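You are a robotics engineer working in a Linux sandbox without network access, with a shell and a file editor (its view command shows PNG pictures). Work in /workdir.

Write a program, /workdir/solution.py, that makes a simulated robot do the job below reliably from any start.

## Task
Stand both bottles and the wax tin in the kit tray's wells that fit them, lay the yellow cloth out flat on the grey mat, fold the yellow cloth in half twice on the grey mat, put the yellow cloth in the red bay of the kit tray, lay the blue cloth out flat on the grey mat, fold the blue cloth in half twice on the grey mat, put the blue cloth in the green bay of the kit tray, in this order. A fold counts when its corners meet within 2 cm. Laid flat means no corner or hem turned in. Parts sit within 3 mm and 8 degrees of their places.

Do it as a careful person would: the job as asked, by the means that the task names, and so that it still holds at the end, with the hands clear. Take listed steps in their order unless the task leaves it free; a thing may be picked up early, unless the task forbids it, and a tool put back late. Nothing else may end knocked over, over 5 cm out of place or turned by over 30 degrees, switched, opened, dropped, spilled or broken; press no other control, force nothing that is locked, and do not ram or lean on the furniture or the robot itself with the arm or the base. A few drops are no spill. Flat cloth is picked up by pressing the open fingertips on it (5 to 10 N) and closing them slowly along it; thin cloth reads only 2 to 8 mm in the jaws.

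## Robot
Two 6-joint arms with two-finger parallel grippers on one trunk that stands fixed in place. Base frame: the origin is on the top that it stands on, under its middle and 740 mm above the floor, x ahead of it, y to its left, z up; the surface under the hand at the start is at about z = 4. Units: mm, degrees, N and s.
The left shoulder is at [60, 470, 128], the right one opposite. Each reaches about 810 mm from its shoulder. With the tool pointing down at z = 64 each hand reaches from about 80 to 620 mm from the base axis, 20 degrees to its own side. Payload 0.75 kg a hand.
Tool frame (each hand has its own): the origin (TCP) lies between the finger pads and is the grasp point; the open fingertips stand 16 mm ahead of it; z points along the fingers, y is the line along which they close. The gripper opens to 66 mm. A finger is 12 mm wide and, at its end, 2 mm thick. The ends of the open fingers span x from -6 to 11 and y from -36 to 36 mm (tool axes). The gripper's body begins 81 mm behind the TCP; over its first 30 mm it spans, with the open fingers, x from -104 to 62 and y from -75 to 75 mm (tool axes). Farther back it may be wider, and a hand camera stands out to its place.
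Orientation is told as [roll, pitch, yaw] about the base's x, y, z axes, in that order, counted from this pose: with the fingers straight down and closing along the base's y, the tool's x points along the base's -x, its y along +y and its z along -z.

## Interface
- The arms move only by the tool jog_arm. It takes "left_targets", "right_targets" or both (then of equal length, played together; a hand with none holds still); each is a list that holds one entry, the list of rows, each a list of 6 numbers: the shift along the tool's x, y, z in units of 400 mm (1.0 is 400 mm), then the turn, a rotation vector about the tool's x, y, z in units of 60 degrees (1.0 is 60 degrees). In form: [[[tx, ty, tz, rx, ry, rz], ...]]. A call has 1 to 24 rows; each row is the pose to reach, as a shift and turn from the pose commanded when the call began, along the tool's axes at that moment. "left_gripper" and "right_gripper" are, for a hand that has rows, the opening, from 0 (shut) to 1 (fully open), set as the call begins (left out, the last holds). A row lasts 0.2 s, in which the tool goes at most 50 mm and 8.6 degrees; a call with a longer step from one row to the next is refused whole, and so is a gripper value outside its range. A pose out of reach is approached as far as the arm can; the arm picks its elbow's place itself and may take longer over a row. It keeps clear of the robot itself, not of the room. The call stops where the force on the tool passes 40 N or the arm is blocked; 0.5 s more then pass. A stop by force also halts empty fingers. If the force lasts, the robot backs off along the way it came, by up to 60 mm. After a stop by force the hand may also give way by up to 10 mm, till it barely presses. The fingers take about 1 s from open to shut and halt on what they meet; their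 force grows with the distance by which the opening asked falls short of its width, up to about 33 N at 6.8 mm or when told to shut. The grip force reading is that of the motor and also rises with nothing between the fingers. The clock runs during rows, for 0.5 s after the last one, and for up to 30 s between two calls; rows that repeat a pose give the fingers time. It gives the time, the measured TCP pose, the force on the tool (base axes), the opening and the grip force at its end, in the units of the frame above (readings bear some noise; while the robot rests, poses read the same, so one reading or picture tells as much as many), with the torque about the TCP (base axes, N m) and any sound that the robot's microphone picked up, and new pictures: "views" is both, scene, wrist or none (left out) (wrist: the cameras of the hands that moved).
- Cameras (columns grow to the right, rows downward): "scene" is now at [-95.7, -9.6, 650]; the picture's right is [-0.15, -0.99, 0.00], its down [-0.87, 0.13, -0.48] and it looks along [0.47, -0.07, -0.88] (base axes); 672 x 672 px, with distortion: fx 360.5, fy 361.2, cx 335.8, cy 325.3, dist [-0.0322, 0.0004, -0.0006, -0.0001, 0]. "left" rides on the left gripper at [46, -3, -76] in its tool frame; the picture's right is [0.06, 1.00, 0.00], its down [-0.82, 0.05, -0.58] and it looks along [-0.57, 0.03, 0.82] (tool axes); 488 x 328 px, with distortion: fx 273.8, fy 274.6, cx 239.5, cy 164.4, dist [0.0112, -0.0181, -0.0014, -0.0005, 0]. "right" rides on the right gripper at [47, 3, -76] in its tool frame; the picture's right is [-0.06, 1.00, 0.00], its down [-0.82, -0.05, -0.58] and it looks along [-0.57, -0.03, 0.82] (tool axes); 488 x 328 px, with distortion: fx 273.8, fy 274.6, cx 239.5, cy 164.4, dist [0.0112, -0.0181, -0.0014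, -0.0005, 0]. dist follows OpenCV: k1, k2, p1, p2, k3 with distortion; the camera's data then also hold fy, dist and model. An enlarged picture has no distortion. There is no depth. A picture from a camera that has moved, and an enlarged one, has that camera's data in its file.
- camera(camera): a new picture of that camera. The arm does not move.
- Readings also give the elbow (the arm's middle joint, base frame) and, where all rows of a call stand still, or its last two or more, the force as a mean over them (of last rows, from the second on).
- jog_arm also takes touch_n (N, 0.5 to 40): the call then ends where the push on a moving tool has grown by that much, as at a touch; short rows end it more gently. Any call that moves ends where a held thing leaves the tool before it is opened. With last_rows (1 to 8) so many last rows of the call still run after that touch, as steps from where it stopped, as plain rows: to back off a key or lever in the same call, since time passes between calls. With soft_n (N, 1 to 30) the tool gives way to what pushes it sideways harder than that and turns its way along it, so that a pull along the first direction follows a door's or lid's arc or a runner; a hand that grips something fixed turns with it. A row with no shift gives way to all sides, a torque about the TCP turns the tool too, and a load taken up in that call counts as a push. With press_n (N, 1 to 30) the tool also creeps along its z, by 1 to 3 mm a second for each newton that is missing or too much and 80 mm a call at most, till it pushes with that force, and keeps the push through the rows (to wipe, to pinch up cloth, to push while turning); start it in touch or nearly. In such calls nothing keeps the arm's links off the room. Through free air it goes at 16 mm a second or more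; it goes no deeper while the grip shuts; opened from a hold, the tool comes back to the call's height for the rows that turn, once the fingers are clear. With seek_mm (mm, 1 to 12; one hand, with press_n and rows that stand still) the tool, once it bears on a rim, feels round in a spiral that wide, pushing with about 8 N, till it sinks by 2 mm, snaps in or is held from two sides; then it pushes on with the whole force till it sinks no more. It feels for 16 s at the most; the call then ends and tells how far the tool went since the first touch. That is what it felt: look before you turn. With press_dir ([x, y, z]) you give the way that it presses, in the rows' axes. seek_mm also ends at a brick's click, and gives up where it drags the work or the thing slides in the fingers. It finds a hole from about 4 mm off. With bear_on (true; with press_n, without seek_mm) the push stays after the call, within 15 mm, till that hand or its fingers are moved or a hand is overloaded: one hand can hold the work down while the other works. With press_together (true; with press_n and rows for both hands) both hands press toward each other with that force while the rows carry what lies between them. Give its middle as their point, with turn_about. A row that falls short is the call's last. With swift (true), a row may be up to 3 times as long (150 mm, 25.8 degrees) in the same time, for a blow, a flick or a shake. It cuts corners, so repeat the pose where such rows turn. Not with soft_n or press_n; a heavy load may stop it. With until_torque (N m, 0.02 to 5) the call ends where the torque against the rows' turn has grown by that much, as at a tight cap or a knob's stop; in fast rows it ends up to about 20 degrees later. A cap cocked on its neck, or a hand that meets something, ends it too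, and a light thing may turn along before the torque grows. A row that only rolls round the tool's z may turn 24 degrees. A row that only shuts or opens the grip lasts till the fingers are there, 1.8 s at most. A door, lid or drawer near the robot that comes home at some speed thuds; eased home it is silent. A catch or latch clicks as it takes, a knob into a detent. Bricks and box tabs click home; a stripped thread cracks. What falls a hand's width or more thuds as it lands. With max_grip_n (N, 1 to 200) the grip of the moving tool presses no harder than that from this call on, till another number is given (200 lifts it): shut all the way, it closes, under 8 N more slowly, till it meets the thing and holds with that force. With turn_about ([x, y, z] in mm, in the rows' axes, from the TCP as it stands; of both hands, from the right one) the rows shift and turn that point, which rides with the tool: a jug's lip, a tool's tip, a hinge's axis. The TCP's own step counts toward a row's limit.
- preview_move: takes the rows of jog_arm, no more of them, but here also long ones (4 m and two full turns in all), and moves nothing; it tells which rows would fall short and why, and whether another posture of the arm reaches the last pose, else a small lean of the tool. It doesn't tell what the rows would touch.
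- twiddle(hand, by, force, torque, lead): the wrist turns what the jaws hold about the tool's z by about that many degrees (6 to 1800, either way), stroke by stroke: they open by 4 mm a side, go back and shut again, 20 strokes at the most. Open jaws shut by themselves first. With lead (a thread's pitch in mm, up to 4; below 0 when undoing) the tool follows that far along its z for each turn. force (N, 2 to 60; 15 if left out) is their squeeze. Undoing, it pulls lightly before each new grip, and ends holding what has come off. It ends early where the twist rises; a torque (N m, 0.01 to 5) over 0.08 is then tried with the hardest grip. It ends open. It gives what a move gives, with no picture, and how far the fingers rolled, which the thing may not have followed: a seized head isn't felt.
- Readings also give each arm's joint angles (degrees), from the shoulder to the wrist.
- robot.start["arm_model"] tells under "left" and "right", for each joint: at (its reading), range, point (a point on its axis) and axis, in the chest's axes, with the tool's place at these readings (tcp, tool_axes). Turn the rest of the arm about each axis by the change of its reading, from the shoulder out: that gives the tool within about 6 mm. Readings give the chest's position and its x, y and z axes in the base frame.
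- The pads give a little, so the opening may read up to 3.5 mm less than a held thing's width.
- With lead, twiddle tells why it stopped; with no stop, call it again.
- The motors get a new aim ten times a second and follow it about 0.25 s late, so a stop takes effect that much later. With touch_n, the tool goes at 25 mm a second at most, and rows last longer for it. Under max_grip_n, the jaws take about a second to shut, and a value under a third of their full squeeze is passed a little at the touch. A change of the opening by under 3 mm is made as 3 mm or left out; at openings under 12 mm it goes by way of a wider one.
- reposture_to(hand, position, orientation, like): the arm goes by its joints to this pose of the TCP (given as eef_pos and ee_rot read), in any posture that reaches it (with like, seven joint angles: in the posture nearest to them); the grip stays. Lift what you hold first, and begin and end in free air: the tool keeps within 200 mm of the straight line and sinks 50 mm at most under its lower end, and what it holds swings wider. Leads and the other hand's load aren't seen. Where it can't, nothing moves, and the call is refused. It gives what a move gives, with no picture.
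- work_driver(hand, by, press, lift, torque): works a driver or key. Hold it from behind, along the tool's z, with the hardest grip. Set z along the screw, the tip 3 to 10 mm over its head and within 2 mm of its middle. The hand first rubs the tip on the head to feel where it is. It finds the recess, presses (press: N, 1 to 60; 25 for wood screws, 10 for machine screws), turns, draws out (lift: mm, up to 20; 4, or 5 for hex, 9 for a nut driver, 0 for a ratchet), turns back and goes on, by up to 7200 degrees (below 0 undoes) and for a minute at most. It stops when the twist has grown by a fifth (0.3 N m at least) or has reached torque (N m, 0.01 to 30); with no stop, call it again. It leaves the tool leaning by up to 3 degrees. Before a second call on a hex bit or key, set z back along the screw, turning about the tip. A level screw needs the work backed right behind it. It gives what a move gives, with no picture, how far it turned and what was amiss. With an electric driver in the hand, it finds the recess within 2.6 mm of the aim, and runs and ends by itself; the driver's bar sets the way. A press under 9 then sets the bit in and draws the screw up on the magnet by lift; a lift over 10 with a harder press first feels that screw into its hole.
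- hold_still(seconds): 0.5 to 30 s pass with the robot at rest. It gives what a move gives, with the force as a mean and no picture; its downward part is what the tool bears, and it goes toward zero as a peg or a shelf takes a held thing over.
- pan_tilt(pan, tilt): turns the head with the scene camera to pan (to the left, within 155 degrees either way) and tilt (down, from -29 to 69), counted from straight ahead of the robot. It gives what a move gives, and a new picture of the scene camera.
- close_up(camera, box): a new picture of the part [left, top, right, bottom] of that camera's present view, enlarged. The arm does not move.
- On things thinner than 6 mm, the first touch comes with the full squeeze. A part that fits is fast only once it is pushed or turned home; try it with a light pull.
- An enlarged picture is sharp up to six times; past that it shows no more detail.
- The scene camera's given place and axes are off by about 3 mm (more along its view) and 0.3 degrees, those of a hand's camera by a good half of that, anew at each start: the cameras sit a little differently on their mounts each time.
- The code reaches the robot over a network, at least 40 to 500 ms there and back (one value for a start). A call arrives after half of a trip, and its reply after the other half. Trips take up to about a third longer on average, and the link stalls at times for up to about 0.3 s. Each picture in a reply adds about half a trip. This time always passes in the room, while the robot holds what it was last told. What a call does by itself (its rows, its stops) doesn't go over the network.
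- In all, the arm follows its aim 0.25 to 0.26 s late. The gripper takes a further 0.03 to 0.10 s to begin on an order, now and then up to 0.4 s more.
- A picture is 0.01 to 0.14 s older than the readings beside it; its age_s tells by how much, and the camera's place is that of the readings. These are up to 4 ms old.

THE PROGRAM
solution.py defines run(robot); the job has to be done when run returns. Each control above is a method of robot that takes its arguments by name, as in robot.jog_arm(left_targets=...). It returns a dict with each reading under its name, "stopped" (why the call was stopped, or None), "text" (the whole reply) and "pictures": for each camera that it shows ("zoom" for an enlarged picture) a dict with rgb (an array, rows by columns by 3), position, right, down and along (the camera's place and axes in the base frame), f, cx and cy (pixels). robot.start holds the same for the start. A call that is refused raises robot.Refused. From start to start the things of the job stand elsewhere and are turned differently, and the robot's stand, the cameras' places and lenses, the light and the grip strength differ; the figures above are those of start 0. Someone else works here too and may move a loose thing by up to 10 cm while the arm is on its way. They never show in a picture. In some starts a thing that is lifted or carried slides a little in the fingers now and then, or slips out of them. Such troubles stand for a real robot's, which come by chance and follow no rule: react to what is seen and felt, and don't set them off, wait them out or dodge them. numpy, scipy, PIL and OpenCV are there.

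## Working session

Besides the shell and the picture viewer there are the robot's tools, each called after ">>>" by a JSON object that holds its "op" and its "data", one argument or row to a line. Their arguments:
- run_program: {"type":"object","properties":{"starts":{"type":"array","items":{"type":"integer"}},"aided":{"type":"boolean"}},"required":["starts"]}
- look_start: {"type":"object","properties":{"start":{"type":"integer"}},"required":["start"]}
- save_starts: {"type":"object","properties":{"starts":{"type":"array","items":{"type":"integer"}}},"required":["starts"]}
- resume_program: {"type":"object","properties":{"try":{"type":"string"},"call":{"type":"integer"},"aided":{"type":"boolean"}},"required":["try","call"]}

Start 0 reads:
time: 0.0
left_eef_pos: [347.8, 53.5, 211.3]
left_ee_rot: [0.8, 0.6, -0.2]
left_ft_force: [0.6, -1.0, 0.3]
left_torque: [0.02, 0.0, -0.02]
left_finger_gap: 65.9
left_gripper_force: 0.0
left_joint angles: [55.3, 34.1, 0.0, 42.8, 0.1, 104.1, 55.1]
left_elbow: [184.1, 291.1, 343.0]
right_eef_pos: [310.2, -169.6, 271.2]
right_ee_rot: [-0.6, 0.4, 0.0]
right_ft_force: [-0.3, -0.1, -0.1]
right_torque: [0.0, 0.01, 0.01]
right_finger_gap: 65.9
right_gripper_force: 0.1
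right_joint angles: [50.3, 7.5, 0.0, 72.4, -0.1, 100.9, 50.2]
right_elbow: [123.0, -394.8, 418.0]
chest position: [-0.1, -0.0, 128.1]
chest axes: [[1.0, 0.0, 0.0], [0.0, 1.0, 0.0], [0.0, 0.0, 1.0]]
head pan, tilt: [-8.5, 61.4]
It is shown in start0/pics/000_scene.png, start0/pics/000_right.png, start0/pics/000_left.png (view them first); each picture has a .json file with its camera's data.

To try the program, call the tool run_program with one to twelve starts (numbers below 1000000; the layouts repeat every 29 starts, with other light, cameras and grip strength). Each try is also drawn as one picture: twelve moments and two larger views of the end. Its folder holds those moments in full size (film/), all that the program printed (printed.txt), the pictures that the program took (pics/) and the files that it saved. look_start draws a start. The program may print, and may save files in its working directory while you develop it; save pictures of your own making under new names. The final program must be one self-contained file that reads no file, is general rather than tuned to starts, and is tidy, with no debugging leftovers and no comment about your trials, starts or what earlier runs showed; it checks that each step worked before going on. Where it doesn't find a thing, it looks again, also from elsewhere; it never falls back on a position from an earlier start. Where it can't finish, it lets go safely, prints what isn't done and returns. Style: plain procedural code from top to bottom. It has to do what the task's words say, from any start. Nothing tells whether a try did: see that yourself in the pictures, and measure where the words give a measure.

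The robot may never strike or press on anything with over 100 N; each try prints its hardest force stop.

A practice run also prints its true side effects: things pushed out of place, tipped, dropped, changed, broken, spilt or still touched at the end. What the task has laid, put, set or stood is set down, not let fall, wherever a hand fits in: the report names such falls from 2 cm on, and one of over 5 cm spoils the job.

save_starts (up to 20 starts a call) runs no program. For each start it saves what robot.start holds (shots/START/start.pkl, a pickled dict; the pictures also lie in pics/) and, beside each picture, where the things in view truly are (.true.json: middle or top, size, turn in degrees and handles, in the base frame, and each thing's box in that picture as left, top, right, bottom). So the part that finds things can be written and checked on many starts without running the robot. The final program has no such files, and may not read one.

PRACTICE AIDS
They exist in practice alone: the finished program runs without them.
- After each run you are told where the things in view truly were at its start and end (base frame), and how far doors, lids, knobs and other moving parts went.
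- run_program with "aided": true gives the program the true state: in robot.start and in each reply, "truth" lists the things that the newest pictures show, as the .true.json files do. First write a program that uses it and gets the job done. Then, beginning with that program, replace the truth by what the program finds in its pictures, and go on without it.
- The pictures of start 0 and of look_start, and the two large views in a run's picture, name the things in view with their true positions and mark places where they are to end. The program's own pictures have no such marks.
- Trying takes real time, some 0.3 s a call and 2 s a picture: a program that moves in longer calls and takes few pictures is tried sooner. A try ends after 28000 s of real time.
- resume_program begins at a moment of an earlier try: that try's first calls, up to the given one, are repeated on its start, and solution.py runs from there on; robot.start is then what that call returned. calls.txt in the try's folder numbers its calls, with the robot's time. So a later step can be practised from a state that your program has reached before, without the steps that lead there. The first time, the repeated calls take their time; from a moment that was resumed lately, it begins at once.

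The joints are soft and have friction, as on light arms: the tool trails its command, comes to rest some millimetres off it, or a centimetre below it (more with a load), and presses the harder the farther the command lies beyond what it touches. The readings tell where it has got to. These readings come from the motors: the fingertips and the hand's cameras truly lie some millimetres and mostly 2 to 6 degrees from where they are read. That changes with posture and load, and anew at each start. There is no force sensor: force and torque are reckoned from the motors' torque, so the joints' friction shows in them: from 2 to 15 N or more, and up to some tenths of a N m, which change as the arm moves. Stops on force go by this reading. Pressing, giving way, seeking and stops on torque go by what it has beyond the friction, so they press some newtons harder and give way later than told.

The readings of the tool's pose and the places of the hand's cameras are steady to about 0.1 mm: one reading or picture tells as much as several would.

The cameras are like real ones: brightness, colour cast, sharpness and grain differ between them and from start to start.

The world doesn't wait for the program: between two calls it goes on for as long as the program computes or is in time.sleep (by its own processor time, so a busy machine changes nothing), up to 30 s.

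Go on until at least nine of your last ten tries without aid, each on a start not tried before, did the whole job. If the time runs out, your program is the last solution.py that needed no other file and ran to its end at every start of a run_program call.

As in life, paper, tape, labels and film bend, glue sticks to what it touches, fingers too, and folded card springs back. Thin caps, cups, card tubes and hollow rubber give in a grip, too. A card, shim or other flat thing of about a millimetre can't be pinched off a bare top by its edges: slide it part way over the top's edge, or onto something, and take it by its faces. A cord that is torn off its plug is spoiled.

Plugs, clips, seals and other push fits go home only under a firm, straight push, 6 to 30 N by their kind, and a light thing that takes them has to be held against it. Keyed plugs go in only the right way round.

```bash
cd /workdir; ls -laR . | head -50; cat start0/pics/*.json; nproc; free -g; python3 -c "import numpy, scipy, cv2, PIL, sys; print(sys.version, numpy.__version__, scipy.__version__, cv2.__version__, PIL.__version__)"
```

```text
.:
total 16
drwxr-xr-x  4 agent agent 4096 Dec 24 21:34 .
drwxr-xr-x 22 root  root  4096 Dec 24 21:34 ..
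drwxr-xr-x  2 agent agent 4096 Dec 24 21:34 pics
drwxr-xr-x  3 agent agent 4096 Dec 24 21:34 start0

./pics:
total 8
drwxr-xr-x 2 agent agent 4096 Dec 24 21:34 .
drwxr-xr-x 4 agent agent 4096 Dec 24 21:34 ..

./start0:
total 12
drwxr-xr-x 3 agent agent 4096 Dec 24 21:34 .
drwxr-xr-x 4 agent agent 4096 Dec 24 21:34 ..
drwxr-xr-x 2 agent agent 4096 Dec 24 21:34 pics

./start0/pics:
total 924
drwxr-xr-x 2 agent agent   4096 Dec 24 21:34 .
drwxr-xr-x 3 agent agent   4096 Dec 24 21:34 ..
-rw-r--r-- 1 agent agent    273 Jan  1  1970 000_left.json
-rw-r--r-- 1 agent agent 167708 Jan  1  1970 000_left.png
-rw-r--r-- 1 agent agent    278 Jan  1  1970 000_right.json
-rw-r--r-- 1 agent agent 199933 Jan  1  1970 000_right.png
-rw-r--r-- 1 agent agent    274 Jan  1  1970 000_scene.json
-rw-r--r-- 1 agent agent 554478 Jan  1  1970 000_scene.png
{"position": [303.1, 49.8, 287.4], "right": [-0.0575, 0.9982, 0.0157], "down": [0.8233, 0.0386, 0.5663], "along": [0.5647, 0.0455, -0.824], "f": 273.8, "cx": 239.5, "cy": 164.4, "fy": 274.6, "dist": [0.0112, -0.0181, -0.0014, -0.0005, 0], "model": "radial", "age_s": 0.037}{"position": [264.2, -165.5, 347.0], "right": [0.0571, 0.9983, -0.0105], "down": [0.8213, -0.0409, 0.5691], "along": [0.5677, -0.0411, -0.8222], "f": 273.8, "cx": 239.5, "cy": 164.4, "fy": 274.6, "dist": [0.0112, -0.0181, -0.0014, -0.0005, 0], "model": "radial", "age_s": 0.047}{"position": [-95.7, -9.6, 650.0], "right": [-0.1479, -0.989, 0.0], "down": [-0.8686, 0.1299, -0.4782], "along": [0.4729, -0.0707, -0.8783], "f": 360.5, "cx": 335.8, "cy": 325.3, "fy": 361.2, "dist": [-0.0322, 0.0004, -0.0006, -0.0001, 0], "model": "radial", "age_s": 0.032}2
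               total        used        free      shared  buff/cache   available
Mem:               3           0           3           0           0           3
Swap:              0           0           0
3.13.15 (main, Aug  5 2026, 12:25:43) [GCC 15.3.0] 2.3.5 1.16.1 4.12.0 12.3.0
```

View /workdir/start0/pics/000_scene.png

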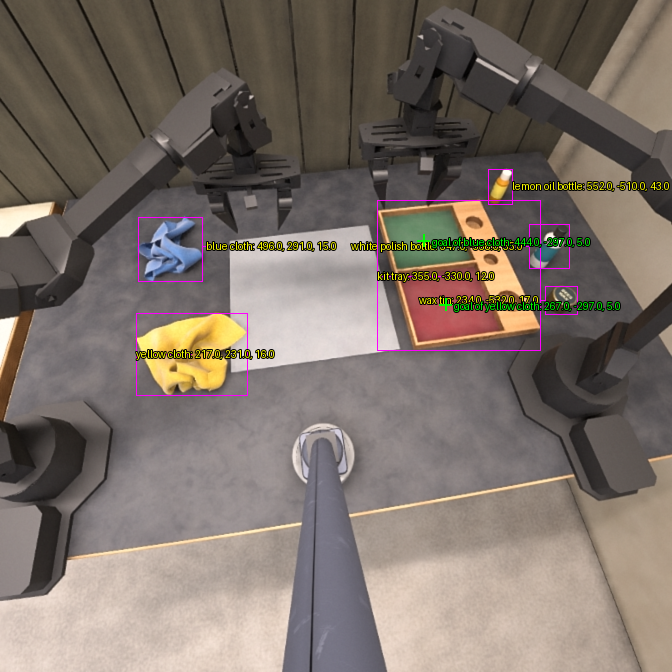

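View /workdir/start0/pics/000_right.png

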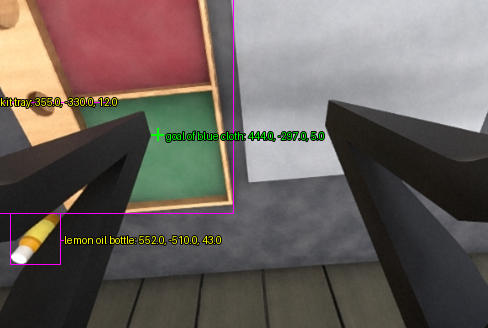

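View /workdir/start0/pics/000_left.png

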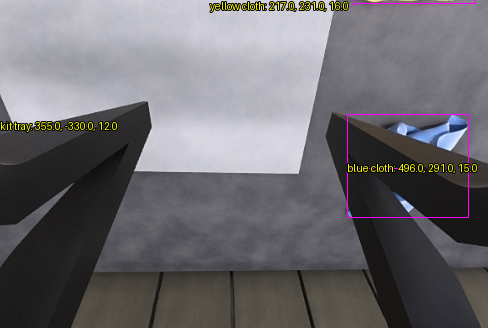

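>>> {"op": "save_starts", "data": {
  "starts": [0,1,2,3,4,5,6,7,8,9,10,11,12,13,14,15,16,17,18,19]
}}

```text
shots/0: start.pkl, pics/000_scene.true.json, pics/000_right.true.json, pics/000_left.true.json
shots/1: start.pkl, pics/000_scene.true.json, pics/000_right.true.json, pics/000_left.true.json
shots/2: start.pkl, pics/000_scene.true.json, pics/000_right.true.json, pics/000_left.true.json
shots/3: start.pkl, pics/000_scene.true.json, pics/000_right.true.json, pics/000_left.true.json
shots/4: start.pkl, pics/000_scene.true.json, pics/000_right.true.json, pics/000_left.true.json
shots/5: start.pkl, pics/000_scene.true.json, pics/000_right.true.json, pics/000_left.true.json
shots/6: start.pkl, pics/000_scene.true.json, pics/000_right.true.json, pics/000_left.true.json
shots/7: start.pkl, pics/000_scene.true.json, pics/000_right.true.json, pics/000_left.true.json
shots/8: start.pkl, pics/000_scene.true.json, pics/000_right.true.json, pics/000_left.true.json
shots/9: start.pkl, pics/000_scene.true.json, pics/000_right.true.json, pics/000_left.true.json
shots/10: start.pkl, pics/000_scene.true.json, pics/000_right.true.json, pics/000_left.true.json
shots/11: start.pkl, pics/000_scene.true.json, pics/000_right.true.json, pics/000_left.true.json
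shots/12: start.pkl, pics/000_scene.true.json, pics/000_right.true.json, pics/000_left.true.json
shots/13: start.pkl, pics/000_scene.true.json, pics/000_right.true.json, pics/000_left.true.json
shots/14: start.pkl, pics/000_scene.true.json, pics/000_right.true.json, pics/000_left.true.json
shots/15: start.pkl, pics/000_scene.true.json, pics/000_right.true.json, pics/000_left.true.json
shots/16: start.pkl, pics/000_scene.true.json, pics/000_right.true.json, pics/000_left.true.json
shots/17: start.pkl, pics/000_scene.true.json, pics/000_right.true.json, pics/000_left.true.json
shots/18: start.pkl, pics/000_scene.true.json, pics/000_right.true.json, pics/000_left.true.json
shots/19: start.pkl, pics/000_scene.true.json, pics/000_right.true.json, pics/000_left.true.json
```

>>> {"op": "look_start", "data": {
  "start": 1
}}

```text
time: 0.0
left_eef_pos: [346.4, 64.4, 211.3]
left_ee_rot: [0.8, 0.6, -0.3]
left_ft_force: [0.5, -0.4, 0.4]
left_torque: [0.03, 0.01, 0.0]
left_finger_gap: 66.0
left_gripper_force: 0.2
left_joint angles: [54.7, 30.9, 0.0, 48.3, 0.1, 101.9, 54.4]
left_elbow: [178.9, 302.0, 355.0]
right_eef_pos: [395.3, -469.4, 203.4]
right_ee_rot: [-0.1, 0.9, 0.1]
right_ft_force: [-1.0, 1.0, -0.3]
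right_torque: [-0.01, 0.0, 0.0]
right_finger_gap: 66.0
right_gripper_force: 0.0
right_joint angles: [0.2, -3.8, 0.0, 99.2, -0.1, 85.5, 0.1]
right_elbow: [100.1, -470.0, 430.9]
chest position: [0.0, -0.1, 127.9]
chest axes: [[1.0, 0.0, 0.0], [0.0, 1.0, 0.0], [0.0, 0.0, 1.0]]
head pan, tilt: [-9.0, 58.4]
pictures: runs/002_start1/pics/000_scene.png, runs/002_start1/pics/000_right.png, runs/002_start1/pics/000_left.png
```

>>> {"op": "save_starts", "data": {
  "starts": [20,21,22,23,24,25,26,27,28,29,30,31,32,33,34,35,36,37,38,39]
}}

```text
shots/20: start.pkl, pics/000_scene.true.json, pics/000_right.true.json, pics/000_left.true.json
shots/21: start.pkl, pics/000_scene.true.json, pics/000_right.true.json, pics/000_left.true.json
shots/22: start.pkl, pics/000_scene.true.json, pics/000_right.true.json, pics/000_left.true.json
shots/23: start.pkl, pics/000_scene.true.json, pics/000_right.true.json, pics/000_left.true.json
shots/24: start.pkl, pics/000_scene.true.json, pics/000_right.true.json, pics/000_left.true.json
shots/25: start.pkl, pics/000_scene.true.json, pics/000_right.true.json, pics/000_left.true.json
shots/26: start.pkl, pics/000_scene.true.json, pics/000_right.true.json, pics/000_left.true.json
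shots/27: start.pkl, pics/000_scene.true.json, pics/000_right.true.json, pics/000_left.true.json
shots/28: start.pkl, pics/000_scene.true.json, pics/000_right.true.json, pics/000_left.true.json
shots/29: start.pkl, pics/000_scene.true.json, pics/000_right.true.json, pics/000_left.true.json
shots/30: start.pkl, pics/000_scene.true.json, pics/000_right.true.json, pics/000_left.true.json
shots/31: start.pkl, pics/000_scene.true.json, pics/000_right.true.json, pics/000_left.true.json
shots/32: start.pkl, pics/000_scene.true.json, pics/000_right.true.json, pics/000_left.true.json
shots/33: start.pkl, pics/000_scene.true.json, pics/000_right.true.json, pics/000_left.true.json
shots/34: start.pkl, pics/000_scene.true.json, pics/000_right.true.json, pics/000_left.true.json
shots/35: start.pkl, pics/000_scene.true.json, pics/000_right.true.json, pics/000_left.true.json
shots/36: start.pkl, pics/000_scene.true.json, pics/000_right.true.json, pics/000_left.true.json
shots/37: start.pkl, pics/000_scene.true.json, pics/000_right.true.json, pics/000_left.true.json
shots/38: start.pkl, pics/000_scene.true.json, pics/000_right.true.json, pics/000_left.true.json
shots/39: start.pkl, pics/000_scene.true.json, pics/000_right.true.json, pics/000_left.true.json
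```

```bash
cd /workdir; ls -R shots/0 runs; cat shots/0/pics/000_scene.true.json; echo; python3 -c "
import pickle
d=pickle.load(open('shots/0/start.pkl','rb'))
for k,v in d.items():
    if k=='pictures':
        for c,p in v.items(): print(c,{a:(b if a!='rgb' else b.shape) for a,b in p.items()})
    else: print(k,repr(v))
"
```

```text
runs:
002_start1

runs/002_start1:
pics

runs/002_start1/pics:
000_left.json
000_left.png
000_right.json
000_right.png
000_scene.json
000_scene.png

shots/0:
pics
start.pkl

shots/0/pics:
000_left.json
000_left.png
000_left.true.json
000_right.json
000_right.png
000_right.true.json
000_scene.json
000_scene.png
000_scene.true.json
{"time_s": 0.0, "things": [{"name": "white polish bottle", "centre": [347.0, -538.0, 55.0], "size": [38.0, 38.0, 110.0], "yaw": 105.0, "tilt": 0, "foot_top_z": [0.0, 110.0], "box": [529, 224, 569, 268]}, {"name": "lemon oil bottle", "centre": [552.0, -510.0, 43.0], "size": [29.0, 29.0, 85.0], "yaw": 119.0, "tilt": 0, "foot_top_z": [0.0, 85.0], "box": [488, 169, 512, 204]}, {"name": "wax tin", "centre": [234.0, -532.0, 17.0], "size": [50.0, 50.0, 34.0], "yaw": -158.0, "tilt": 0, "foot_top_z": [0.0, 34.0], "box": [545, 286, 577, 314]}, {"name": "yellow cloth", "centre": [217.0, 231.0, 16.0], "corners": [[313.0, 177.0, 8.0], [281.0, 345.0, 5.0], [153.0, 266.0, 2.0], [260.0, 122.0, 7.0]], "top_z": 56.0, "own_corners": [[189.0, 257.0, 2.0], [171.0, 189.0, 36.0], [260.0, 122.0, 7.0], [281.0, 345.0, 5.0]], "lies_open": 0.4, "box": [136, 313, 247, 395]}, {"name": "grey mat", "top": [345.0, -10.0, 4.0], "size": [330.0, 330.0], "yaw": -90.0}, {"name": "red bay of the kit tray", "top": [267.0, -297.0, 5.0], "size": [177.0, 171.0], "yaw": -90.0}, {"name": "blue cloth", "centre": [496.0, 291.0, 15.0], "corners": [[597.0, 255.0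, 1.0], [593.0, 308.0, 1.0], [426.0, 336.0, 2.0], [467.0, 216.0, 8.0]], "top_z": 48.0, "own_corners": [[422.0, 325.0, 1.0], [485.0, 272.0, 1.0], [597.0, 255.0, 1.0], [527.0, 289.0, 33.0]], "lies_open": 0.23, "box": [138, 217, 202, 281]}, {"name": "green bay of the kit tray", "top": [444.0, -297.0, 5.0], "size": [177.0, 171.0], "yaw": -90.0}, {"name": "kit tray", "centre": [355.0, -330.0, 12.0], "size": [256.0, 360.0, 23.0], "yaw": -90.0, "tilt": 0, "foot_top_z": [0.0, 23.0], "box": [377, 200, 540, 350]}]}
stopped None
text 'time: 0.0\nleft_eef_pos: [347.8, 53.5, 211.3]\nleft_ee_rot: [0.8, 0.6, -0.2]\nleft_ft_force: [0.6, -1.0, 0.3]\nleft_torque: [0.02, 0.0, -0.02]\nleft_finger_gap: 65.9\nleft_gripper_force: 0.0\nleft_joint angles: [55.3, 34.1, 0.0, 42.8, 0.1, 104.1, 55.1]\nleft_elbow: [184.1, 291.1, 343.0]\nright_eef_pos: [310.2, -169.6, 271.2]\nright_ee_rot: [-0.6, 0.4, 0.0]\nright_ft_force: [-0.3, -0.1, -0.1]\nright_torque: [0.0, 0.01, 0.01]\nright_finger_gap: 65.9\nright_gripper_force: 0.1\nright_joint angles: [50.3, 7.5, 0.0, 72.4, -0.1, 100.9, 50.2]\nright_elbow: [123.0, -394.8, 418.0]\nchest position: [-0.1, -0.0, 128.1]\nchest axes: [[1.0, 0.0, 0.0], [0.0, 1.0, 0.0], [0.0, 0.0, 1.0]]\nhead pan, tilt: [-8.5, 61.4]'
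time 0.0
left_eef_pos [347.8, 53.5, 211.3]
left_ee_rot [0.8, 0.6, -0.2]
left_ft_force [0.6, -1.0, 0.3]
left_torque [0.02, 0.0, -0.02]
left_finger_gap 65.9
left_gripper_force 0.0
left_joint angles [55.3, 34.1, 0.0, 42.8, 0.1, 104.1, 55.1]
left_elbow [184.1, 291.1, 343.0]
right_eef_pos [310.2, -169.6, 271.2]
right_ee_rot [-0.6, 0.4, 0.0]
right_ft_force [-0.3, -0.1, -0.1]
right_torque [0.0, 0.01, 0.01]
right_finger_gap 65.9
right_gripper_force 0.1
right_joint angles [50.3, 7.5, 0.0, 72.4, -0.1, 100.9, 50.2]
right_elbow [123.0, -394.8, 418.0]
chest position [-0.1, -0.0, 128.1]
chest axes [[1.0, 0.0, 0.0], [0.0, 1.0, 0.0], [0.0, 0.0, 1.0]]
head pan, tilt [-8.5, 61.4]
scene {'position': array([-95.7,  -9.6, 650. ]), 'right': array([-0.1479, -0.989 ,  0.    ]), 'down': array([-0.8686,  0.1299, -0.4782]), 'along': array([ 0.4729, -0.0707, -0.8783]), 'f': 360.5, 'cx': 335.8, 'cy': 325.3, 'fy': 361.2, 'dist': array([-0.0322,  0.0004, -0.0006, -0.0001,  0.    ]), 'model': 'radial', 'age_s': 0.032, 'rgb': (672, 672, 3)}
right {'position': array([ 264.2, -165.5,  347. ]), 'right': array([ 0.0571,  0.9983, -0.0105]), 'down': array([ 0.8213, -0.0409,  0.5691]), 'along': array([ 0.5677, -0.0411, -0.8222]), 'f': 273.8, 'cx': 239.5, 'cy': 164.4, 'fy': 274.6, 'dist': array([ 0.0112, -0.0181, -0.0014, -0.0005,  0.    ]), 'model': 'radial', 'age_s': 0.047, 'rgb': (328, 488, 3)}
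left {'position': array([303.1,  49.8, 287.4]), 'right': array([-0.0575,  0.9982,  0.0157]), 'down': array([0.8233, 0.0386, 0.5663]), 'along': array([ 0.5647,  0.0455, -0.824 ]), 'f': 273.8, 'cx': 239.5, 'cy': 164.4, 'fy': 274.6, 'dist': array([ 0.0112, -0.0181, -0.0014, -0.0005,  0.    ]), 'model': 'radial', 'age_s': 0.037, 'rgb': (328, 488, 3)}
arm_model {'left': {'at': [55.33, 34.14, 0.0, 42.76, 0.05, 104.14, 55.07], 'range': [[-175.0, 175.0], [-104.0, 70.0], [0.0, 0.0], [2.0, 178.0], [-175.0, 175.0], [-105.0, 126.0], [-175.0, 175.0]], 'point': [[60.0, 470.0, -48.0], [60.0, 470.0, 0.0], [60.0, 470.0, 0.0], [183.8, 291.0, 214.9], [294.6, 130.8, 260.2], [350.0, 50.7, 282.9], [348.9, 52.2, 178.2]], 'axis': [[0.0, 0.0, -1.0], [0.8224, 0.5689, 0.0], [0.0, 0.0, 0.0], [0.8224, 0.5689, 0.0], [-0.5541, 0.801, -0.2266], [0.8225, 0.5687, -0.0009], [0.011, -0.0144, 0.9998]], 'slides': [False, False, False, False, False, False, False], 'tcp': [347.9, 53.6, 83.2], 'tool_axes': [[-0.9999, 0.0038, 0.0103], [0.004, 0.9999, 0.0144], [-0.0102, 0.0144, -0.9998]]}, 'right': {'at': [50.3, 7.46, 0.0, 72.36, -0.08, 100.92, 50.19], 'range': [[-175.0, 175.0], [-104.0, 70.0], [0.0, 0.0], [2.0, 178.0], [-175.0, 175.0], [-105.0, 126.0], [-175.0, 175.0]], 'point': [[60.0, -470.0, -48.0], [60.0, -470.0, 0.0], [60.0, -470.0, 0.0], [122.6, -394.6, 289.8], [248.4, -243.2, 325.1], [311.2, -167.4, 342.8], [310.5, -168.6, 238.1]], 'axis': [[0.0, 0.0, 1.0], [-0.7693, 0.6388, 0.0], [0.0, 0.0, 0.0], [-0.7693, 0.6388, 0.0], [0.6288, 0.7572, 0.1768], [-0.7692, 0.639, -0.0013], [-0.0072, -0.0108, -0.9999]], 'slides': [False, False, False, False, False, False, False], 'tcp': [309.9, -169.6, 143.1], 'tool_axes': [[-1.0, -0.0007, 0.0064], [-0.0008, 0.9999, -0.0108], [-0.0064, -0.0108, -0.9999]]}}
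```

```bash
cd /workdir; mkdir -p dev view; cat > dev/mont.py <<'E'
import pickle, sys, numpy as np, cv2
from PIL import Image
def mont(ims, cols):
    h=max(i.shape[0] for i in ims); w=max(i.shape[1] for i in ims)
    rows=(len(ims)+cols-1)//cols
    out=np.zeros((rows*h,cols*w,3),np.uint8)
    for k,i in enumerate(ims):
        out[(k//cols)*h:(k//cols)*h+i.shape[0],(k%cols)*w:(k%cols)*w+i.shape[1]]=i
    return out
if __name__=='__main__':
    for a in range(0,30,6):
        ims=[]
        for s in range(a,a+6):
            d=pickle.load(open(f'shots/{s}/start.pkl','rb'))
            im=d['pictures']['scene']['rgb'][60:520].copy()
            cv2.putText(im,str(s),(10,30),0,1,(255,0,0),2)
            ims.append(im)
        Image.fromarray(mont(ims,2)).save(f'view/m{a}.png')
E
python3 dev/mont.py
python3 - <<'E'
import json,pickle
for s in range(30):
    t=json.load(open(f'shots/{s}/pics/000_scene.true.json'))['things']
    d=pickle.load(open(f'shots/{s}/start.pkl','rb'))
    print(s, d['head pan, tilt'], d['pictures']['scene']['position'], d['left_eef_pos'], d['right_eef_pos'])
    for x in t:
        print('    ',x['name'], x.get('centre',x.get('top')), x.get('size'), x.get('yaw'), x.get('lies_open'), x.get('top_z'))
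E
```

```text
0 [-8.5, 61.4] [-95.7  -9.6 650. ] [347.8, 53.5, 211.3] [310.2, -169.6, 271.2]
     white polish bottle [347.0, -538.0, 55.0] [38.0, 38.0, 110.0] 105.0 None None
     lemon oil bottle [552.0, -510.0, 43.0] [29.0, 29.0, 85.0] 119.0 None None
     wax tin [234.0, -532.0, 17.0] [50.0, 50.0, 34.0] -158.0 None None
     yellow cloth [217.0, 231.0, 16.0] None None 0.4 56.0
     grey mat [345.0, -10.0, 4.0] [330.0, 330.0] -90.0 None None
     red bay of the kit tray [267.0, -297.0, 5.0] [177.0, 171.0] -90.0 None None
     blue cloth [496.0, 291.0, 15.0] None None 0.23 48.0
     green bay of the kit tray [444.0, -297.0, 5.0] [177.0, 171.0] -90.0 None None
     kit tray [355.0, -330.0, 12.0] [256.0, 360.0, 23.0] -90.0 None None
1 [-9.0, 58.4] [-92.4 -10.7 653.5] [346.4, 64.4, 211.3] [395.3, -469.4, 203.4]
     white polish bottle [180.0, -535.0, 55.0] [38.0, 38.0, 110.0] 179.0 None None
     lemon oil bottle [386.0, -569.0, 43.0] [29.0, 29.0, 85.0] -100.0 None None
     wax tin [266.0, -517.0, 17.0] [50.0, 50.0, 34.0] 173.0 None None
     yellow cloth [287.0, 342.0, 17.0] None None 0.41 57.0
     grey mat [395.0, -10.0, 4.0] [330.0, 330.0] -90.0 None None
     red bay of the kit tray [317.0, -297.0, 5.0] [177.0, 171.0] -90.0 None None
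     blue cloth [554.0, 245.0, 14.0] None None 0.3 47.0
     green bay of the kit tray [494.0, -297.0, 5.0] [177.0, 171.0] -90.0 None None
     kit tray [405.0, -330.0, 12.0] [256.0, 360.0, 23.0] -90.0 None None
2 [-8.2, 46.6] [-80.8 -11.4 668.8] [343.7, 75.5, 211.2] [345.4, -234.3, 261.4]
     white polish bottle [421.0, -581.0, 55.0] [38.0, 38.0, 110.0] -85.0 None None
     lemon oil bottle [308.0, -534.0, 43.0] [29.0, 29.0, 85.0] -30.0 None None
     wax tin [533.0, -538.0, 17.0] [50.0, 50.0, 34.0] -53.0 None None
     yellow cloth [279.0, 255.0, 16.0] None None 0.4 52.0
     grey mat [395.0, -10.0, 4.0] [330.0, 330.0] -90.0 None None
     red bay of the kit tray [316.0, -297.0, 5.0] [177.0, 171.0] -90.0 None None
     blue cloth [582.0, 227.0, 14.0] None None 0.32 48.0
     green bay of the kit tray [493.0, -297.0, 5.0] [177.0, 171.0] -90.0 None None
     kit tray [405.0, -330.0, 12.0] [256.0, 360.0, 23.0] -90.0 None None
3 [-17.6, 61.3] [-97.8 -19.7 650.1] [347.6, 57.9, 211.0] [428.8, -301.9, 212.9]
     white polish bottle [267.0, -634.0, 55.0] [38.0, 38.0, 110.0] 23.0 None None
     lemon oil bottle [460.0, -589.0, 43.0] [29.0, 29.0, 85.0] 18.0 None None
     wax tin [583.0, -597.0, 17.0] [50.0, 50.0, 34.0] -161.0 None None
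     yellow cloth [246.0, 256.0, 15.0] None None 0.39 52.0
     grey mat [395.0, -60.0, 4.0] [330.0, 330.0] -90.0 None None
     red bay of the kit tray [316.0, -347.0, 5.0] [177.0, 171.0] -90.0 None None
     blue cloth [548.0, 212.0, 15.0] None None 0.29 53.0
     green bay of the kit tray [493.0, -347.0, 5.0] [177.0, 171.0] -90.0 None None
     kit tray [405.0, -380.0, 12.0] [256.0, 360.0, 23.0] -90.0 None None
4 [-9.0, 55.5] [-89.4 -11.3 656.9] [344.8, 71.9, 211.5] [363.2, -204.3, 212.6]
     white polish bottle [380.0, -519.0, 55.0] [38.0, 38.0, 110.0] 83.0 None None
     lemon oil bottle [202.0, -551.0, 43.0] [29.0, 29.0, 85.0] 93.0 None None
     wax tin [645.0, -528.0, 17.0] [50.0, 50.0, 34.0] -30.0 None None
     yellow cloth [286.0, 326.0, 14.0] None None 0.43 49.0
     grey mat [395.0, -10.0, 4.0] [330.0, 330.0] -90.0 None None
     red bay of the kit tray [316.0, -297.0, 5.0] [177.0, 171.0] -90.0 None None
     blue cloth [549.0, 260.0, 17.0] None None 0.25 48.0
     green bay of the kit tray [493.0, -297.0, 5.0] [177.0, 171.0] -90.0 None None
     kit tray [405.0, -330.0, 12.0] [256.0, 360.0, 23.0] -90.0 None None
5 [-17.3, 59.0] [-95.3 -20.1 652.8] [341.5, 86.9, 211.5] [260.4, -772.1, 204.7]
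     white polish bottle [129.0, -585.0, 55.0] [38.0, 38.0, 110.0] -157.0 None None
     lemon oil bottle [321.0, -529.0, 43.0] [29.0, 29.0, 85.0] -172.0 None None
     wax tin [471.0, -537.0, 17.0] [50.0, 50.0, 34.0] 169.0 None None
     yellow cloth [137.0, 248.0, 16.0] None None 0.4 50.0
     grey mat [295.0, -10.0, 4.0] [330.0, 330.0] -90.0 None None
     red bay of the kit tray [216.0, -297.0, 5.0] [177.0, 171.0] -90.0 None None
     blue cloth [465.0, 251.0, 14.0] None None 0.31 50.0
     green bay of the kit tray [393.0, -297.0, 5.0] [177.0, 171.0] -90.0 None None
6 [-8.9, 51.5] [-85.3 -11.6 662.1] [338.0, 98.7, 211.7] [283.1, -212.5, 291.5]
     white polish bottle [371.0, -511.0, 55.0] [38.0, 38.0, 110.0] -114.0 None None
     lemon oil bottle [472.0, -568.0, 43.0] [29.0, 29.0, 85.0] 166.0 None None
     wax tin [204.0, -515.0, 17.0] [50.0, 50.0, 34.0] -61.0 None None
     yellow cloth [264.0, 292.0, 15.0] None None 0.42 56.0
     grey mat [395.0, -10.0, 4.0] [330.0, 330.0] -90.0 None None
     red bay of the kit tray [316.0, -297.0, 5.0] [177.0, 171.0] -90.0 None None
     blue cloth [568.0, 302.0, 15.0] None None 0.32 49.0
     green bay of the kit tray [493.0, -297.0, 5.0] [177.0, 171.0] -90.0 None None
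     kit tray [405.0, -330.0, 12.0] [256.0, 360.0, 23.0] -90.0 None None
7 [-13.3, 53.5] [-88.4 -16.9 659.5] [350.3, 39.3, 210.7] [316.9, -272.5, 299.1]
     white polish bottle [375.0, -566.0, 55.0] [38.0, 38.0, 110.0] -136.0 None None
     lemon oil bottle [516.0, -588.0, 43.0] [29.0, 29.0, 85.0] 52.0 None None
     wax tin [211.0, -581.0, 17.0] [50.0, 50.0, 34.0] 179.0 None None
     yellow cloth [177.0, 240.0, 17.0] None None 0.37 51.0
     grey mat [345.0, -60.0, 4.0] [330.0, 330.0] -90.0 None None
     red bay of the kit tray [266.0, -347.0, 5.0] [177.0, 171.0] -90.0 None None
     blue cloth [478.0, 209.0, 13.0] None None 0.26 45.0
     green bay of the kit tray [443.0, -347.0, 5.0] [177.0, 171.0] -90.0 None None
     kit tray [355.0, -380.0, 12.0] [256.0, 360.0, 23.0] -90.0 None None
8 [-8.9, 57.0] [-90.8 -10.8 655.2] [276.6, 81.3, 274.7] [292.5, -198.0, 293.7]
     white polish bottle [208.0, -515.0, 55.0] [38.0, 38.0, 110.0] -150.0 None None
     lemon oil bottle [462.0, -502.0, 43.0] [29.0, 29.0, 85.0] -141.0 None None
     wax tin [396.0, -630.0, 17.0] [50.0, 50.0, 34.0] 77.0 None None
     yellow cloth [284.0, 319.0, 15.0] None None 0.43 50.0
     grey mat [395.0, -10.0, 4.0] [330.0, 330.0] -90.0 None None
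     red bay of the kit tray [316.0, -297.0, 5.0] [177.0, 171.0] -90.0 None None
     blue cloth [571.0, 243.0, 14.0] None None 0.31 48.0
     green bay of the kit tray [493.0, -297.0, 5.0] [177.0, 171.0] -90.0 None None
     kit tray [405.0, -330.0, 12.0] [256.0, 360.0, 23.0] -90.0 None None
9 [-9.4, 56.6] [-90.5 -11.4 655.6] [344.7, 72.7, 211.5] [271.7, -760.4, 243.2]
     white polish bottle [350.0, -628.0, 55.0] [38.0, 38.0, 110.0] 91.0 None None
     lemon oil bottle [600.0, -546.0, 43.0] [29.0, 29.0, 85.0] -76.0 None None
     wax tin [421.0, -558.0, 17.0] [50.0, 50.0, 34.0] -155.0 None None
     yellow cloth [252.0, 242.0, 14.0] None None 0.46 48.0
     grey mat [395.0, -10.0, 4.0] [330.0, 330.0] -90.0 None None
     red bay of the kit tray [316.0, -297.0, 5.0] [177.0, 171.0] -90.0 None None
     blue cloth [501.0, 276.0, 13.0] None None 0.27 45.0
     green bay of the kit tray [493.0, -297.0, 5.0] [177.0, 171.0] -90.0 None None
10 [-9.9, 58.2] [-92.4 -11.8 653.7] [349.5, 44.7, 211.5] [291.8, -199.0, 273.9]
     white polish bottle [352.0, -521.0, 55.0] [38.0, 38.0, 110.0] 57.0 None None
     lemon oil bottle [366.0, -592.0, 43.0] [29.0, 29.0, 85.0] 113.0 None None
     wax tin [572.0, -540.0, 17.0] [50.0, 50.0, 34.0] -10.0 None None
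     yellow cloth [265.0, 297.0, 19.0] None None 0.33 56.0
     grey mat [395.0, -10.0, 4.0] [330.0, 330.0] -90.0 None None
     red bay of the kit tray [316.0, -297.0, 5.0] [177.0, 171.0] -90.0 None None
     blue cloth [519.0, 340.0, 16.0] None None 0.25 51.0
     green bay of the kit tray [493.0, -297.0, 5.0] [177.0, 171.0] -90.0 None None
     kit tray [405.0, -330.0, 12.0] [256.0, 360.0, 23.0] -90.0 None None
11 [-3.3, 54.8] [-87.8  -4.2 657.9] [343.6, 76.1, 235.1] [366.9, -198.1, 212.9]
     white polish bottle [486.0, -515.0, 55.0] [38.0, 38.0, 110.0] 177.0 None None
     lemon oil bottle [530.0, -587.0, 43.0] [29.0, 29.0, 85.0] -125.0 None None
     wax tin [355.0, -547.0, 17.0] [50.0, 50.0, 34.0] -103.0 None None
     yellow cloth [278.0, 325.0, 15.0] None None 0.41 53.0
     grey mat [395.0, -10.0, 4.0] [330.0, 330.0] -90.0 None None
     red bay of the kit tray [316.0, -297.0, 5.0] [177.0, 171.0] -90.0 None None
     blue cloth [565.0, 263.0, 14.0] None None 0.3 47.0
     green bay of the kit tray [493.0, -297.0, 5.0] [177.0, 171.0] -90.0 None None
     kit tray [405.0, -330.0, 12.0] [256.0, 360.0, 23.0] -90.0 None None
12 [-12.0, 52.0] [-86.5 -15.6 661.5] [343.2, 80.1, 211.8] [290.9, -200.0, 299.7]
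     white polish bottle [405.0, -539.0, 55.0] [38.0, 38.0, 110.0] -21.0 None None
     lemon oil bottle [279.0, -538.0, 43.0] [29.0, 29.0, 85.0] 147.0 None None
     wax tin [188.0, -621.0, 17.0] [50.0, 50.0, 34.0] 179.0 None None
     yellow cloth [280.0, 316.0, 14.0] None None 0.42 53.0
     grey mat [395.0, -10.0, 4.0] [330.0, 330.0] -90.0 None None
     red bay of the kit tray [316.0, -297.0, 5.0] [177.0, 171.0] -90.0 None None
     blue cloth [510.0, 235.0, 15.0] None None 0.33 49.0
     green bay of the kit tray [493.0, -297.0, 5.0] [177.0, 171.0] -90.0 None None
     kit tray [405.0, -330.0, 12.0] [256.0, 360.0, 23.0] -90.0 None None
13 [-12.2, 51.8] [-86.4 -16.  661.7] [339.6, 95.1, 257.7] [280.0, -216.1, 300.1]
     white polish bottle [220.0, -589.0, 55.0] [38.0, 38.0, 110.0] -39.0 None None
     lemon oil bottle [290.0, -532.0, 43.0] [29.0, 29.0, 85.0] -8.0 None None
     wax tin [329.0, -600.0, 17.0] [50.0, 50.0, 34.0] 152.0 None None
     yellow cloth [273.0, 299.0, 15.0] None None 0.44 53.0
     grey mat [395.0, -10.0, 4.0] [330.0, 330.0] -90.0 None None
     red bay of the kit tray [316.0, -297.0, 5.0] [177.0, 171.0] -90.0 None None
     blue cloth [520.0, 306.0, 16.0] None None 0.23 46.0
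     green bay of the kit tray [493.0, -297.0, 5.0] [177.0, 171.0] -90.0 None None
     kit tray [405.0, -330.0, 12.0] [256.0, 360.0, 23.0] -90.0 None None
14 [-9.6, 52.8] [-86.7 -12.3 660.4] [342.3, 85.5, 211.0] [226.2, -679.0, 289.0]
     white polish bottle [304.0, -510.0, 55.0] [38.0, 38.0, 110.0] -163.0 None None
     lemon oil bottle [645.0, -479.0, 43.0] [29.0, 29.0, 85.0] -46.0 None None
     wax tin [391.0, -517.0, 17.0] [50.0, 50.0, 34.0] 105.0 None None
     yellow cloth [293.0, 279.0, 17.0] None None 0.34 55.0
     grey mat [395.0, -10.0, 4.0] [330.0, 330.0] -90.0 None None
     red bay of the kit tray [316.0, -297.0, 5.0] [177.0, 171.0] -90.0 None None
     blue cloth [546.0, 258.0, 14.0] None None 0.3 42.0
     green bay of the kit tray [493.0, -297.0, 5.0] [177.0, 171.0] -90.0 None None
15 [-12.2, 61.0] [-96.  -13.9 650.4] [342.8, 78.4, 211.7] [305.3, -177.8, 286.8]
     white polish bottle [236.0, -507.0, 55.0] [38.0, 38.0, 110.0] -173.0 None None
     lemon oil bottle [401.0, -556.0, 43.0] [29.0, 29.0, 85.0] -155.0 None None
     wax tin [533.0, -612.0, 17.0] [50.0, 50.0, 34.0] 37.0 None None
     yellow cloth [288.0, 262.0, 16.0] None None 0.38 49.0
     grey mat [395.0, -10.0, 4.0] [330.0, 330.0] -90.0 None None
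     red bay of the kit tray [316.0, -297.0, 5.0] [177.0, 171.0] -90.0 None None
     blue cloth [534.0, 257.0, 16.0] None None 0.32 49.0
     green bay of the kit tray [493.0, -297.0, 5.0] [177.0, 171.0] -90.0 None None
     kit tray [405.0, -330.0, 12.0] [256.0, 360.0, 23.0] -90.0 None None
16 [-9.9, 52.6] [-86.7 -12.8 660.6] [338.8, 99.3, 254.4] [277.8, -757.6, 273.4]
     white polish bottle [330.0, -574.0, 55.0] [38.0, 38.0, 110.0] -25.0 None None
     lemon oil bottle [612.0, -540.0, 43.0] [29.0, 29.0, 85.0] 111.0 None None
     wax tin [439.0, -522.0, 17.0] [50.0, 50.0, 34.0] 77.0 None None
     yellow cloth [260.0, 235.0, 15.0] None None 0.41 47.0
     grey mat [395.0, -10.0, 4.0] [330.0, 330.0] -90.0 None None
     red bay of the kit tray [316.0, -297.0, 5.0] [177.0, 171.0] -90.0 None None
     blue cloth [528.0, 283.0, 15.0] None None 0.33 51.0
     green bay of the kit tray [493.0, -297.0, 5.0] [177.0, 171.0] -90.0 None None
17 [-9.1, 49.7] [-83.7 -12.2 664.5] [338.4, 96.8, 212.0] [277.5, -219.0, 299.7]
     white polish bottle [212.0, -498.0, 55.0] [38.0, 38.0, 110.0] 177.0 None None
     lemon oil bottle [401.0, -567.0, 43.0] [29.0, 29.0, 85.0] 147.0 None None
     wax tin [512.0, -588.0, 17.0] [50.0, 50.0, 34.0] -54.0 None None
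     yellow cloth [265.0, 265.0, 17.0] None None 0.44 58.0
     grey mat [395.0, -10.0, 4.0] [330.0, 330.0] -90.0 None None
     red bay of the kit tray [317.0, -297.0, 5.0] [177.0, 171.0] -90.0 None None
     blue cloth [559.0, 259.0, 14.0] None None 0.31 49.0
     green bay of the kit tray [494.0, -297.0, 5.0] [177.0, 171.0] -90.0 None None
     kit tray [405.0, -330.0, 12.0] [256.0, 360.0, 23.0] -90.0 None None
18 [-20.3, 65.7] [-103.8  -20.7  645. ] [288.9, 5.4, 211.2] [314.2, -275.7, 272.3]
     white polish bottle [183.0, -629.0, 55.0] [38.0, 38.0, 110.0] -166.0 None None
     lemon oil bottle [346.0, -612.0, 43.0] [29.0, 29.0, 85.0] -6.0 None None
     wax tin [273.0, -608.0, 17.0] [50.0, 50.0, 34.0] -137.0 None None
     yellow cloth [240.0, 190.0, 17.0] None None 0.37 56.0
     grey mat [345.0, -60.0, 4.0] [330.0, 330.0] -90.0 None None
     red bay of the kit tray [266.0, -347.0, 5.0] [177.0, 171.0] -90.0 None None
     blue cloth [519.0, 258.0, 16.0] None None 0.28 50.0
     green bay of the kit tray [443.0, -347.0, 5.0] [177.0, 171.0] -90.0 None None
     kit tray [355.0, -380.0, 12.0] [256.0, 360.0, 23.0] -90.0 None None
19 [-10.5, 51.3] [-85.5 -13.9 662.3] [339.9, 93.2, 211.7] [292.6, -198.1, 281.9]
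     white polish bottle [460.0, -548.0, 55.0] [38.0, 38.0, 110.0] -28.0 None None
     lemon oil bottle [241.0, -519.0, 43.0] [29.0, 29.0, 85.0] 64.0 None None
     wax tin [304.0, -610.0, 17.0] [50.0, 50.0, 34.0] 73.0 None None
     yellow cloth [264.0, 232.0, 16.0] None None 0.42 53.0
     grey mat [395.0, -10.0, 4.0] [330.0, 330.0] -90.0 None None
     red bay of the kit tray [316.0, -297.0, 5.0] [177.0, 171.0] -90.0 None None
     blue cloth [533.0, 283.0, 15.0] None None 0.26 45.0
     green bay of the kit tray [493.0, -297.0, 5.0] [177.0, 171.0] -90.0 None None
     kit tray [405.0, -330.0, 12.0] [256.0, 360.0, 23.0] -90.0 None None
20 [-10.0, 48.2] [-82.6 -13.7 666.6] [340.8, 89.8, 211.7] [328.5, -256.9, 252.2]
     white polish bottle [473.0, -546.0, 55.0] [38.0, 38.0, 110.0] 60.0 None None
     lemon oil bottle [273.0, -523.0, 43.0] [29.0, 29.0, 85.0] 104.0 None None
     wax tin [291.0, -631.0, 17.0] [50.0, 50.0, 34.0] 109.0 None None
     yellow cloth [295.0, 266.0, 13.0] None None 0.46 52.0
     grey mat [395.0, -10.0, 4.0] [330.0, 330.0] -90.0 None None
     red bay of the kit tray [316.0, -297.0, 5.0] [177.0, 171.0] -90.0 None None
     blue cloth [549.0, 322.0, 14.0] None None 0.3 46.0
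     green bay of the kit tray [493.0, -297.0, 5.0] [177.0, 171.0] -90.0 None None
     kit tray [405.0, -330.0, 12.0] [256.0, 360.0, 23.0] -90.0 None None
21 [-10.5, 57.1] [-91.3 -12.7 655.1] [335.4, 108.7, 212.0] [275.9, -763.4, 261.7]
     white polish bottle [574.0, -512.0, 55.0] [38.0, 38.0, 110.0] -140.0 None None
     lemon oil bottle [305.0, -588.0, 43.0] [29.0, 29.0, 85.0] -49.0 None None
     wax tin [431.0, -608.0, 17.0] [50.0, 50.0, 34.0] 58.0 None None
     yellow cloth [257.0, 263.0, 15.0] None None 0.4 48.0
     grey mat [395.0, -10.0, 4.0] [330.0, 330.0] -90.0 None None
     red bay of the kit tray [316.0, -297.0, 5.0] [177.0, 171.0] -90.0 None None
     blue cloth [517.0, 254.0, 15.0] None None 0.3 55.0
     green bay of the kit tray [493.0, -297.0, 5.0] [177.0, 171.0] -90.0 None None
22 [-18.7, 62.5] [-99.6 -20.4 648.7] [350.1, 43.6, 211.3] [343.7, -289.4, 286.9]
     white polish bottle [226.0, -611.0, 55.0] [38.0, 38.0, 110.0] 67.0 None None
     lemon oil bottle [460.0, -612.0, 43.0] [29.0, 29.0, 85.0] 111.0 None None
     wax tin [330.0, -631.0, 17.0] [50.0, 50.0, 34.0] 150.0 None None
     yellow cloth [206.0, 195.0, 17.0] None None 0.38 56.0
     grey mat [345.0, -60.0, 4.0] [330.0, 330.0] -90.0 None None
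     red bay of the kit tray [266.0, -347.0, 5.0] [177.0, 171.0] -90.0 None None
     blue cloth [495.0, 240.0, 15.0] None None 0.32 54.0
     green bay of the kit tray [443.0, -347.0, 5.0] [177.0, 171.0] -90.0 None None
     kit tray [355.0, -380.0, 12.0] [256.0, 360.0, 23.0] -90.0 None None
23 [-13.8, 56.2] [-91.3 -16.8 656.1] [281.3, 61.4, 266.7] [348.1, -230.8, 257.7]
     white polish bottle [337.0, -605.0, 55.0] [38.0, 38.0, 110.0] 33.0 None None
     lemon oil bottle [207.0, -578.0, 43.0] [29.0, 29.0, 85.0] 178.0 None None
     wax tin [423.0, -527.0, 17.0] [50.0, 50.0, 34.0] 137.0 None None
     yellow cloth [249.0, 249.0, 15.0] None None 0.39 52.0
     grey mat [395.0, -10.0, 4.0] [330.0, 330.0] -90.0 None None
     red bay of the kit tray [316.0, -297.0, 5.0] [177.0, 171.0] -90.0 None None
     blue cloth [580.0, 253.0, 16.0] None None 0.24 46.0
     green bay of the kit tray [493.0, -297.0, 5.0] [177.0, 171.0] -90.0 None None
     kit tray [405.0, -330.0, 12.0] [256.0, 360.0, 23.0] -90.0 None None
24 [-17.7, 51.9] [-88.3 -22.8 661.6] [288.4, 0.8, 211.1] [104.9, -733.2, 290.6]
     white polish bottle [291.0, -633.0, 55.0] [38.0, 38.0, 110.0] 37.0 None None
     lemon oil bottle [462.0, -565.0, 43.0] [29.0, 29.0, 85.0] 6.0 None None
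     wax tin [80.0, -635.0, 17.0] [50.0, 50.0, 34.0] -8.0 None None
     yellow cloth [211.0, 219.0, 15.0] None None 0.43 50.0
     grey mat [345.0, -60.0, 4.0] [330.0, 330.0] -90.0 None None
     red bay of the kit tray [266.0, -347.0, 5.0] [177.0, 171.0] -90.0 None None
     blue cloth [441.0, 253.0, 15.0] None None 0.32 49.0
     green bay of the kit tray [443.0, -347.0, 5.0] [177.0, 171.0] -90.0 None None
25 [-13.0, 63.8] [-99.4 -14.  647.3] [341.8, 86.4, 212.1] [356.7, -267.3, 213.6]
     white polish bottle [336.0, -599.0, 55.0] [38.0, 38.0, 110.0] 169.0 None None
     lemon oil bottle [230.0, -556.0, 43.0] [29.0, 29.0, 85.0] -76.0 None None
     wax tin [470.0, -550.0, 17.0] [50.0, 50.0, 34.0] 12.0 None None
     yellow cloth [239.0, 252.0, 18.0] None None 0.39 57.0
     grey mat [395.0, -10.0, 4.0] [330.0, 330.0] -90.0 None None
     red bay of the kit tray [316.0, -297.0, 5.0] [177.0, 171.0] -90.0 None None
     blue cloth [535.0, 312.0, 16.0] None None 0.27 43.0
     green bay of the kit tray [493.0, -297.0, 5.0] [177.0, 171.0] -90.0 None None
     kit tray [405.0, -330.0, 12.0] [256.0, 360.0, 23.0] -90.0 None None
26 [-14.4, 60.3] [-95.8 -16.5 651.2] [341.4, 87.4, 211.6] [360.7, -209.6, 213.6]
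     white polish bottle [251.0, -604.0, 55.0] [38.0, 38.0, 110.0] -172.0 None None
     lemon oil bottle [423.0, -511.0, 43.0] [29.0, 29.0, 85.0] 176.0 None None
     wax tin [237.0, -514.0, 17.0] [50.0, 50.0, 34.0] -80.0 None None
     yellow cloth [246.0, 266.0, 15.0] None None 0.41 53.0
     grey mat [395.0, -10.0, 4.0] [330.0, 330.0] -90.0 None None
     red bay of the kit tray [316.0, -297.0, 5.0] [177.0, 171.0] -90.0 None None
     blue cloth [545.0, 269.0, 15.0] None None 0.31 52.0
     green bay of the kit tray [493.0, -297.0, 5.0] [177.0, 171.0] -90.0 None None
     kit tray [405.0, -330.0, 12.0] [256.0, 360.0, 23.0] -90.0 None None
27 [-14.3, 48.5] [-84.1 -19.3 666.2] [287.6, 15.2, 211.0] [388.6, -285.3, 244.4]
     white polish bottle [187.0, -591.0, 55.0] [38.0, 38.0, 110.0] 139.0 None None
     lemon oil bottle [583.0, -598.0, 43.0] [29.0, 29.0, 85.0] -89.0 None None
     wax tin [306.0, -616.0, 17.0] [50.0, 50.0, 34.0] 102.0 None None
     yellow cloth [285.0, 241.0, 15.0] None None 0.44 53.0
     grey mat [395.0, -60.0, 4.0] [330.0, 330.0] -90.0 None None
     red bay of the kit tray [316.0, -347.0, 5.0] [177.0, 171.0] -90.0 None None
     blue cloth [527.0, 274.0, 17.0] None None 0.29 52.0
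     green bay of the kit tray [493.0, -347.0, 5.0] [177.0, 171.0] -90.0 None None
     kit tray [405.0, -380.0, 12.0] [256.0, 360.0, 23.0] -90.0 None None
28 [-5.9, 48.1] [-81.7  -8.  666.7] [346.5, 64.1, 211.3] [283.1, -757.1, 247.8]
     white polish bottle [399.0, -593.0, 55.0] [38.0, 38.0, 110.0] -121.0 None None
     lemon oil bottle [642.0, -429.0, 43.0] [29.0, 29.0, 85.0] -95.0 None None
     wax tin [546.0, -571.0, 17.0] [50.0, 50.0, 34.0] -24.0 None None
     yellow cloth [313.0, 317.0, 15.0] None None 0.4 50.0
     grey mat [395.0, -10.0, 4.0] [330.0, 330.0] -90.0 None None
     red bay of the kit tray [316.0, -297.0, 5.0] [177.0, 171.0] -90.0 None None
     blue cloth [543.0, 263.0, 15.0] None None 0.32 47.0
     green bay of the kit tray [493.0, -297.0, 5.0] [177.0, 171.0] -90.0 None None
29 [-8.0, 51.8] [-85.4 -10.4 661.7] [347.7, 55.8, 210.9] [364.1, -204.1, 212.7]
     white polish bottle [347.0, -538.0, 55.0] [38.0, 38.0, 110.0] 105.0 None None
     lemon oil bottle [552.0, -510.0, 43.0] [29.0, 29.0, 85.0] 119.0 None None
     wax tin [234.0, -532.0, 17.0] [50.0, 50.0, 34.0] -158.0 None None
     yellow cloth [217.0, 231.0, 16.0] None None 0.4 56.0
     grey mat [345.0, -10.0, 4.0] [330.0, 330.0] -90.0 None None
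     red bay of the kit tray [266.0, -297.0, 5.0] [177.0, 171.0] -90.0 None None
     blue cloth [496.0, 291.0, 15.0] None None 0.23 48.0
     green bay of the kit tray [443.0, -297.0, 5.0] [177.0, 171.0] -90.0 None None
     kit tray [355.0, -330.0, 12.0] [256.0, 360.0, 23.0] -90.0 None None
```

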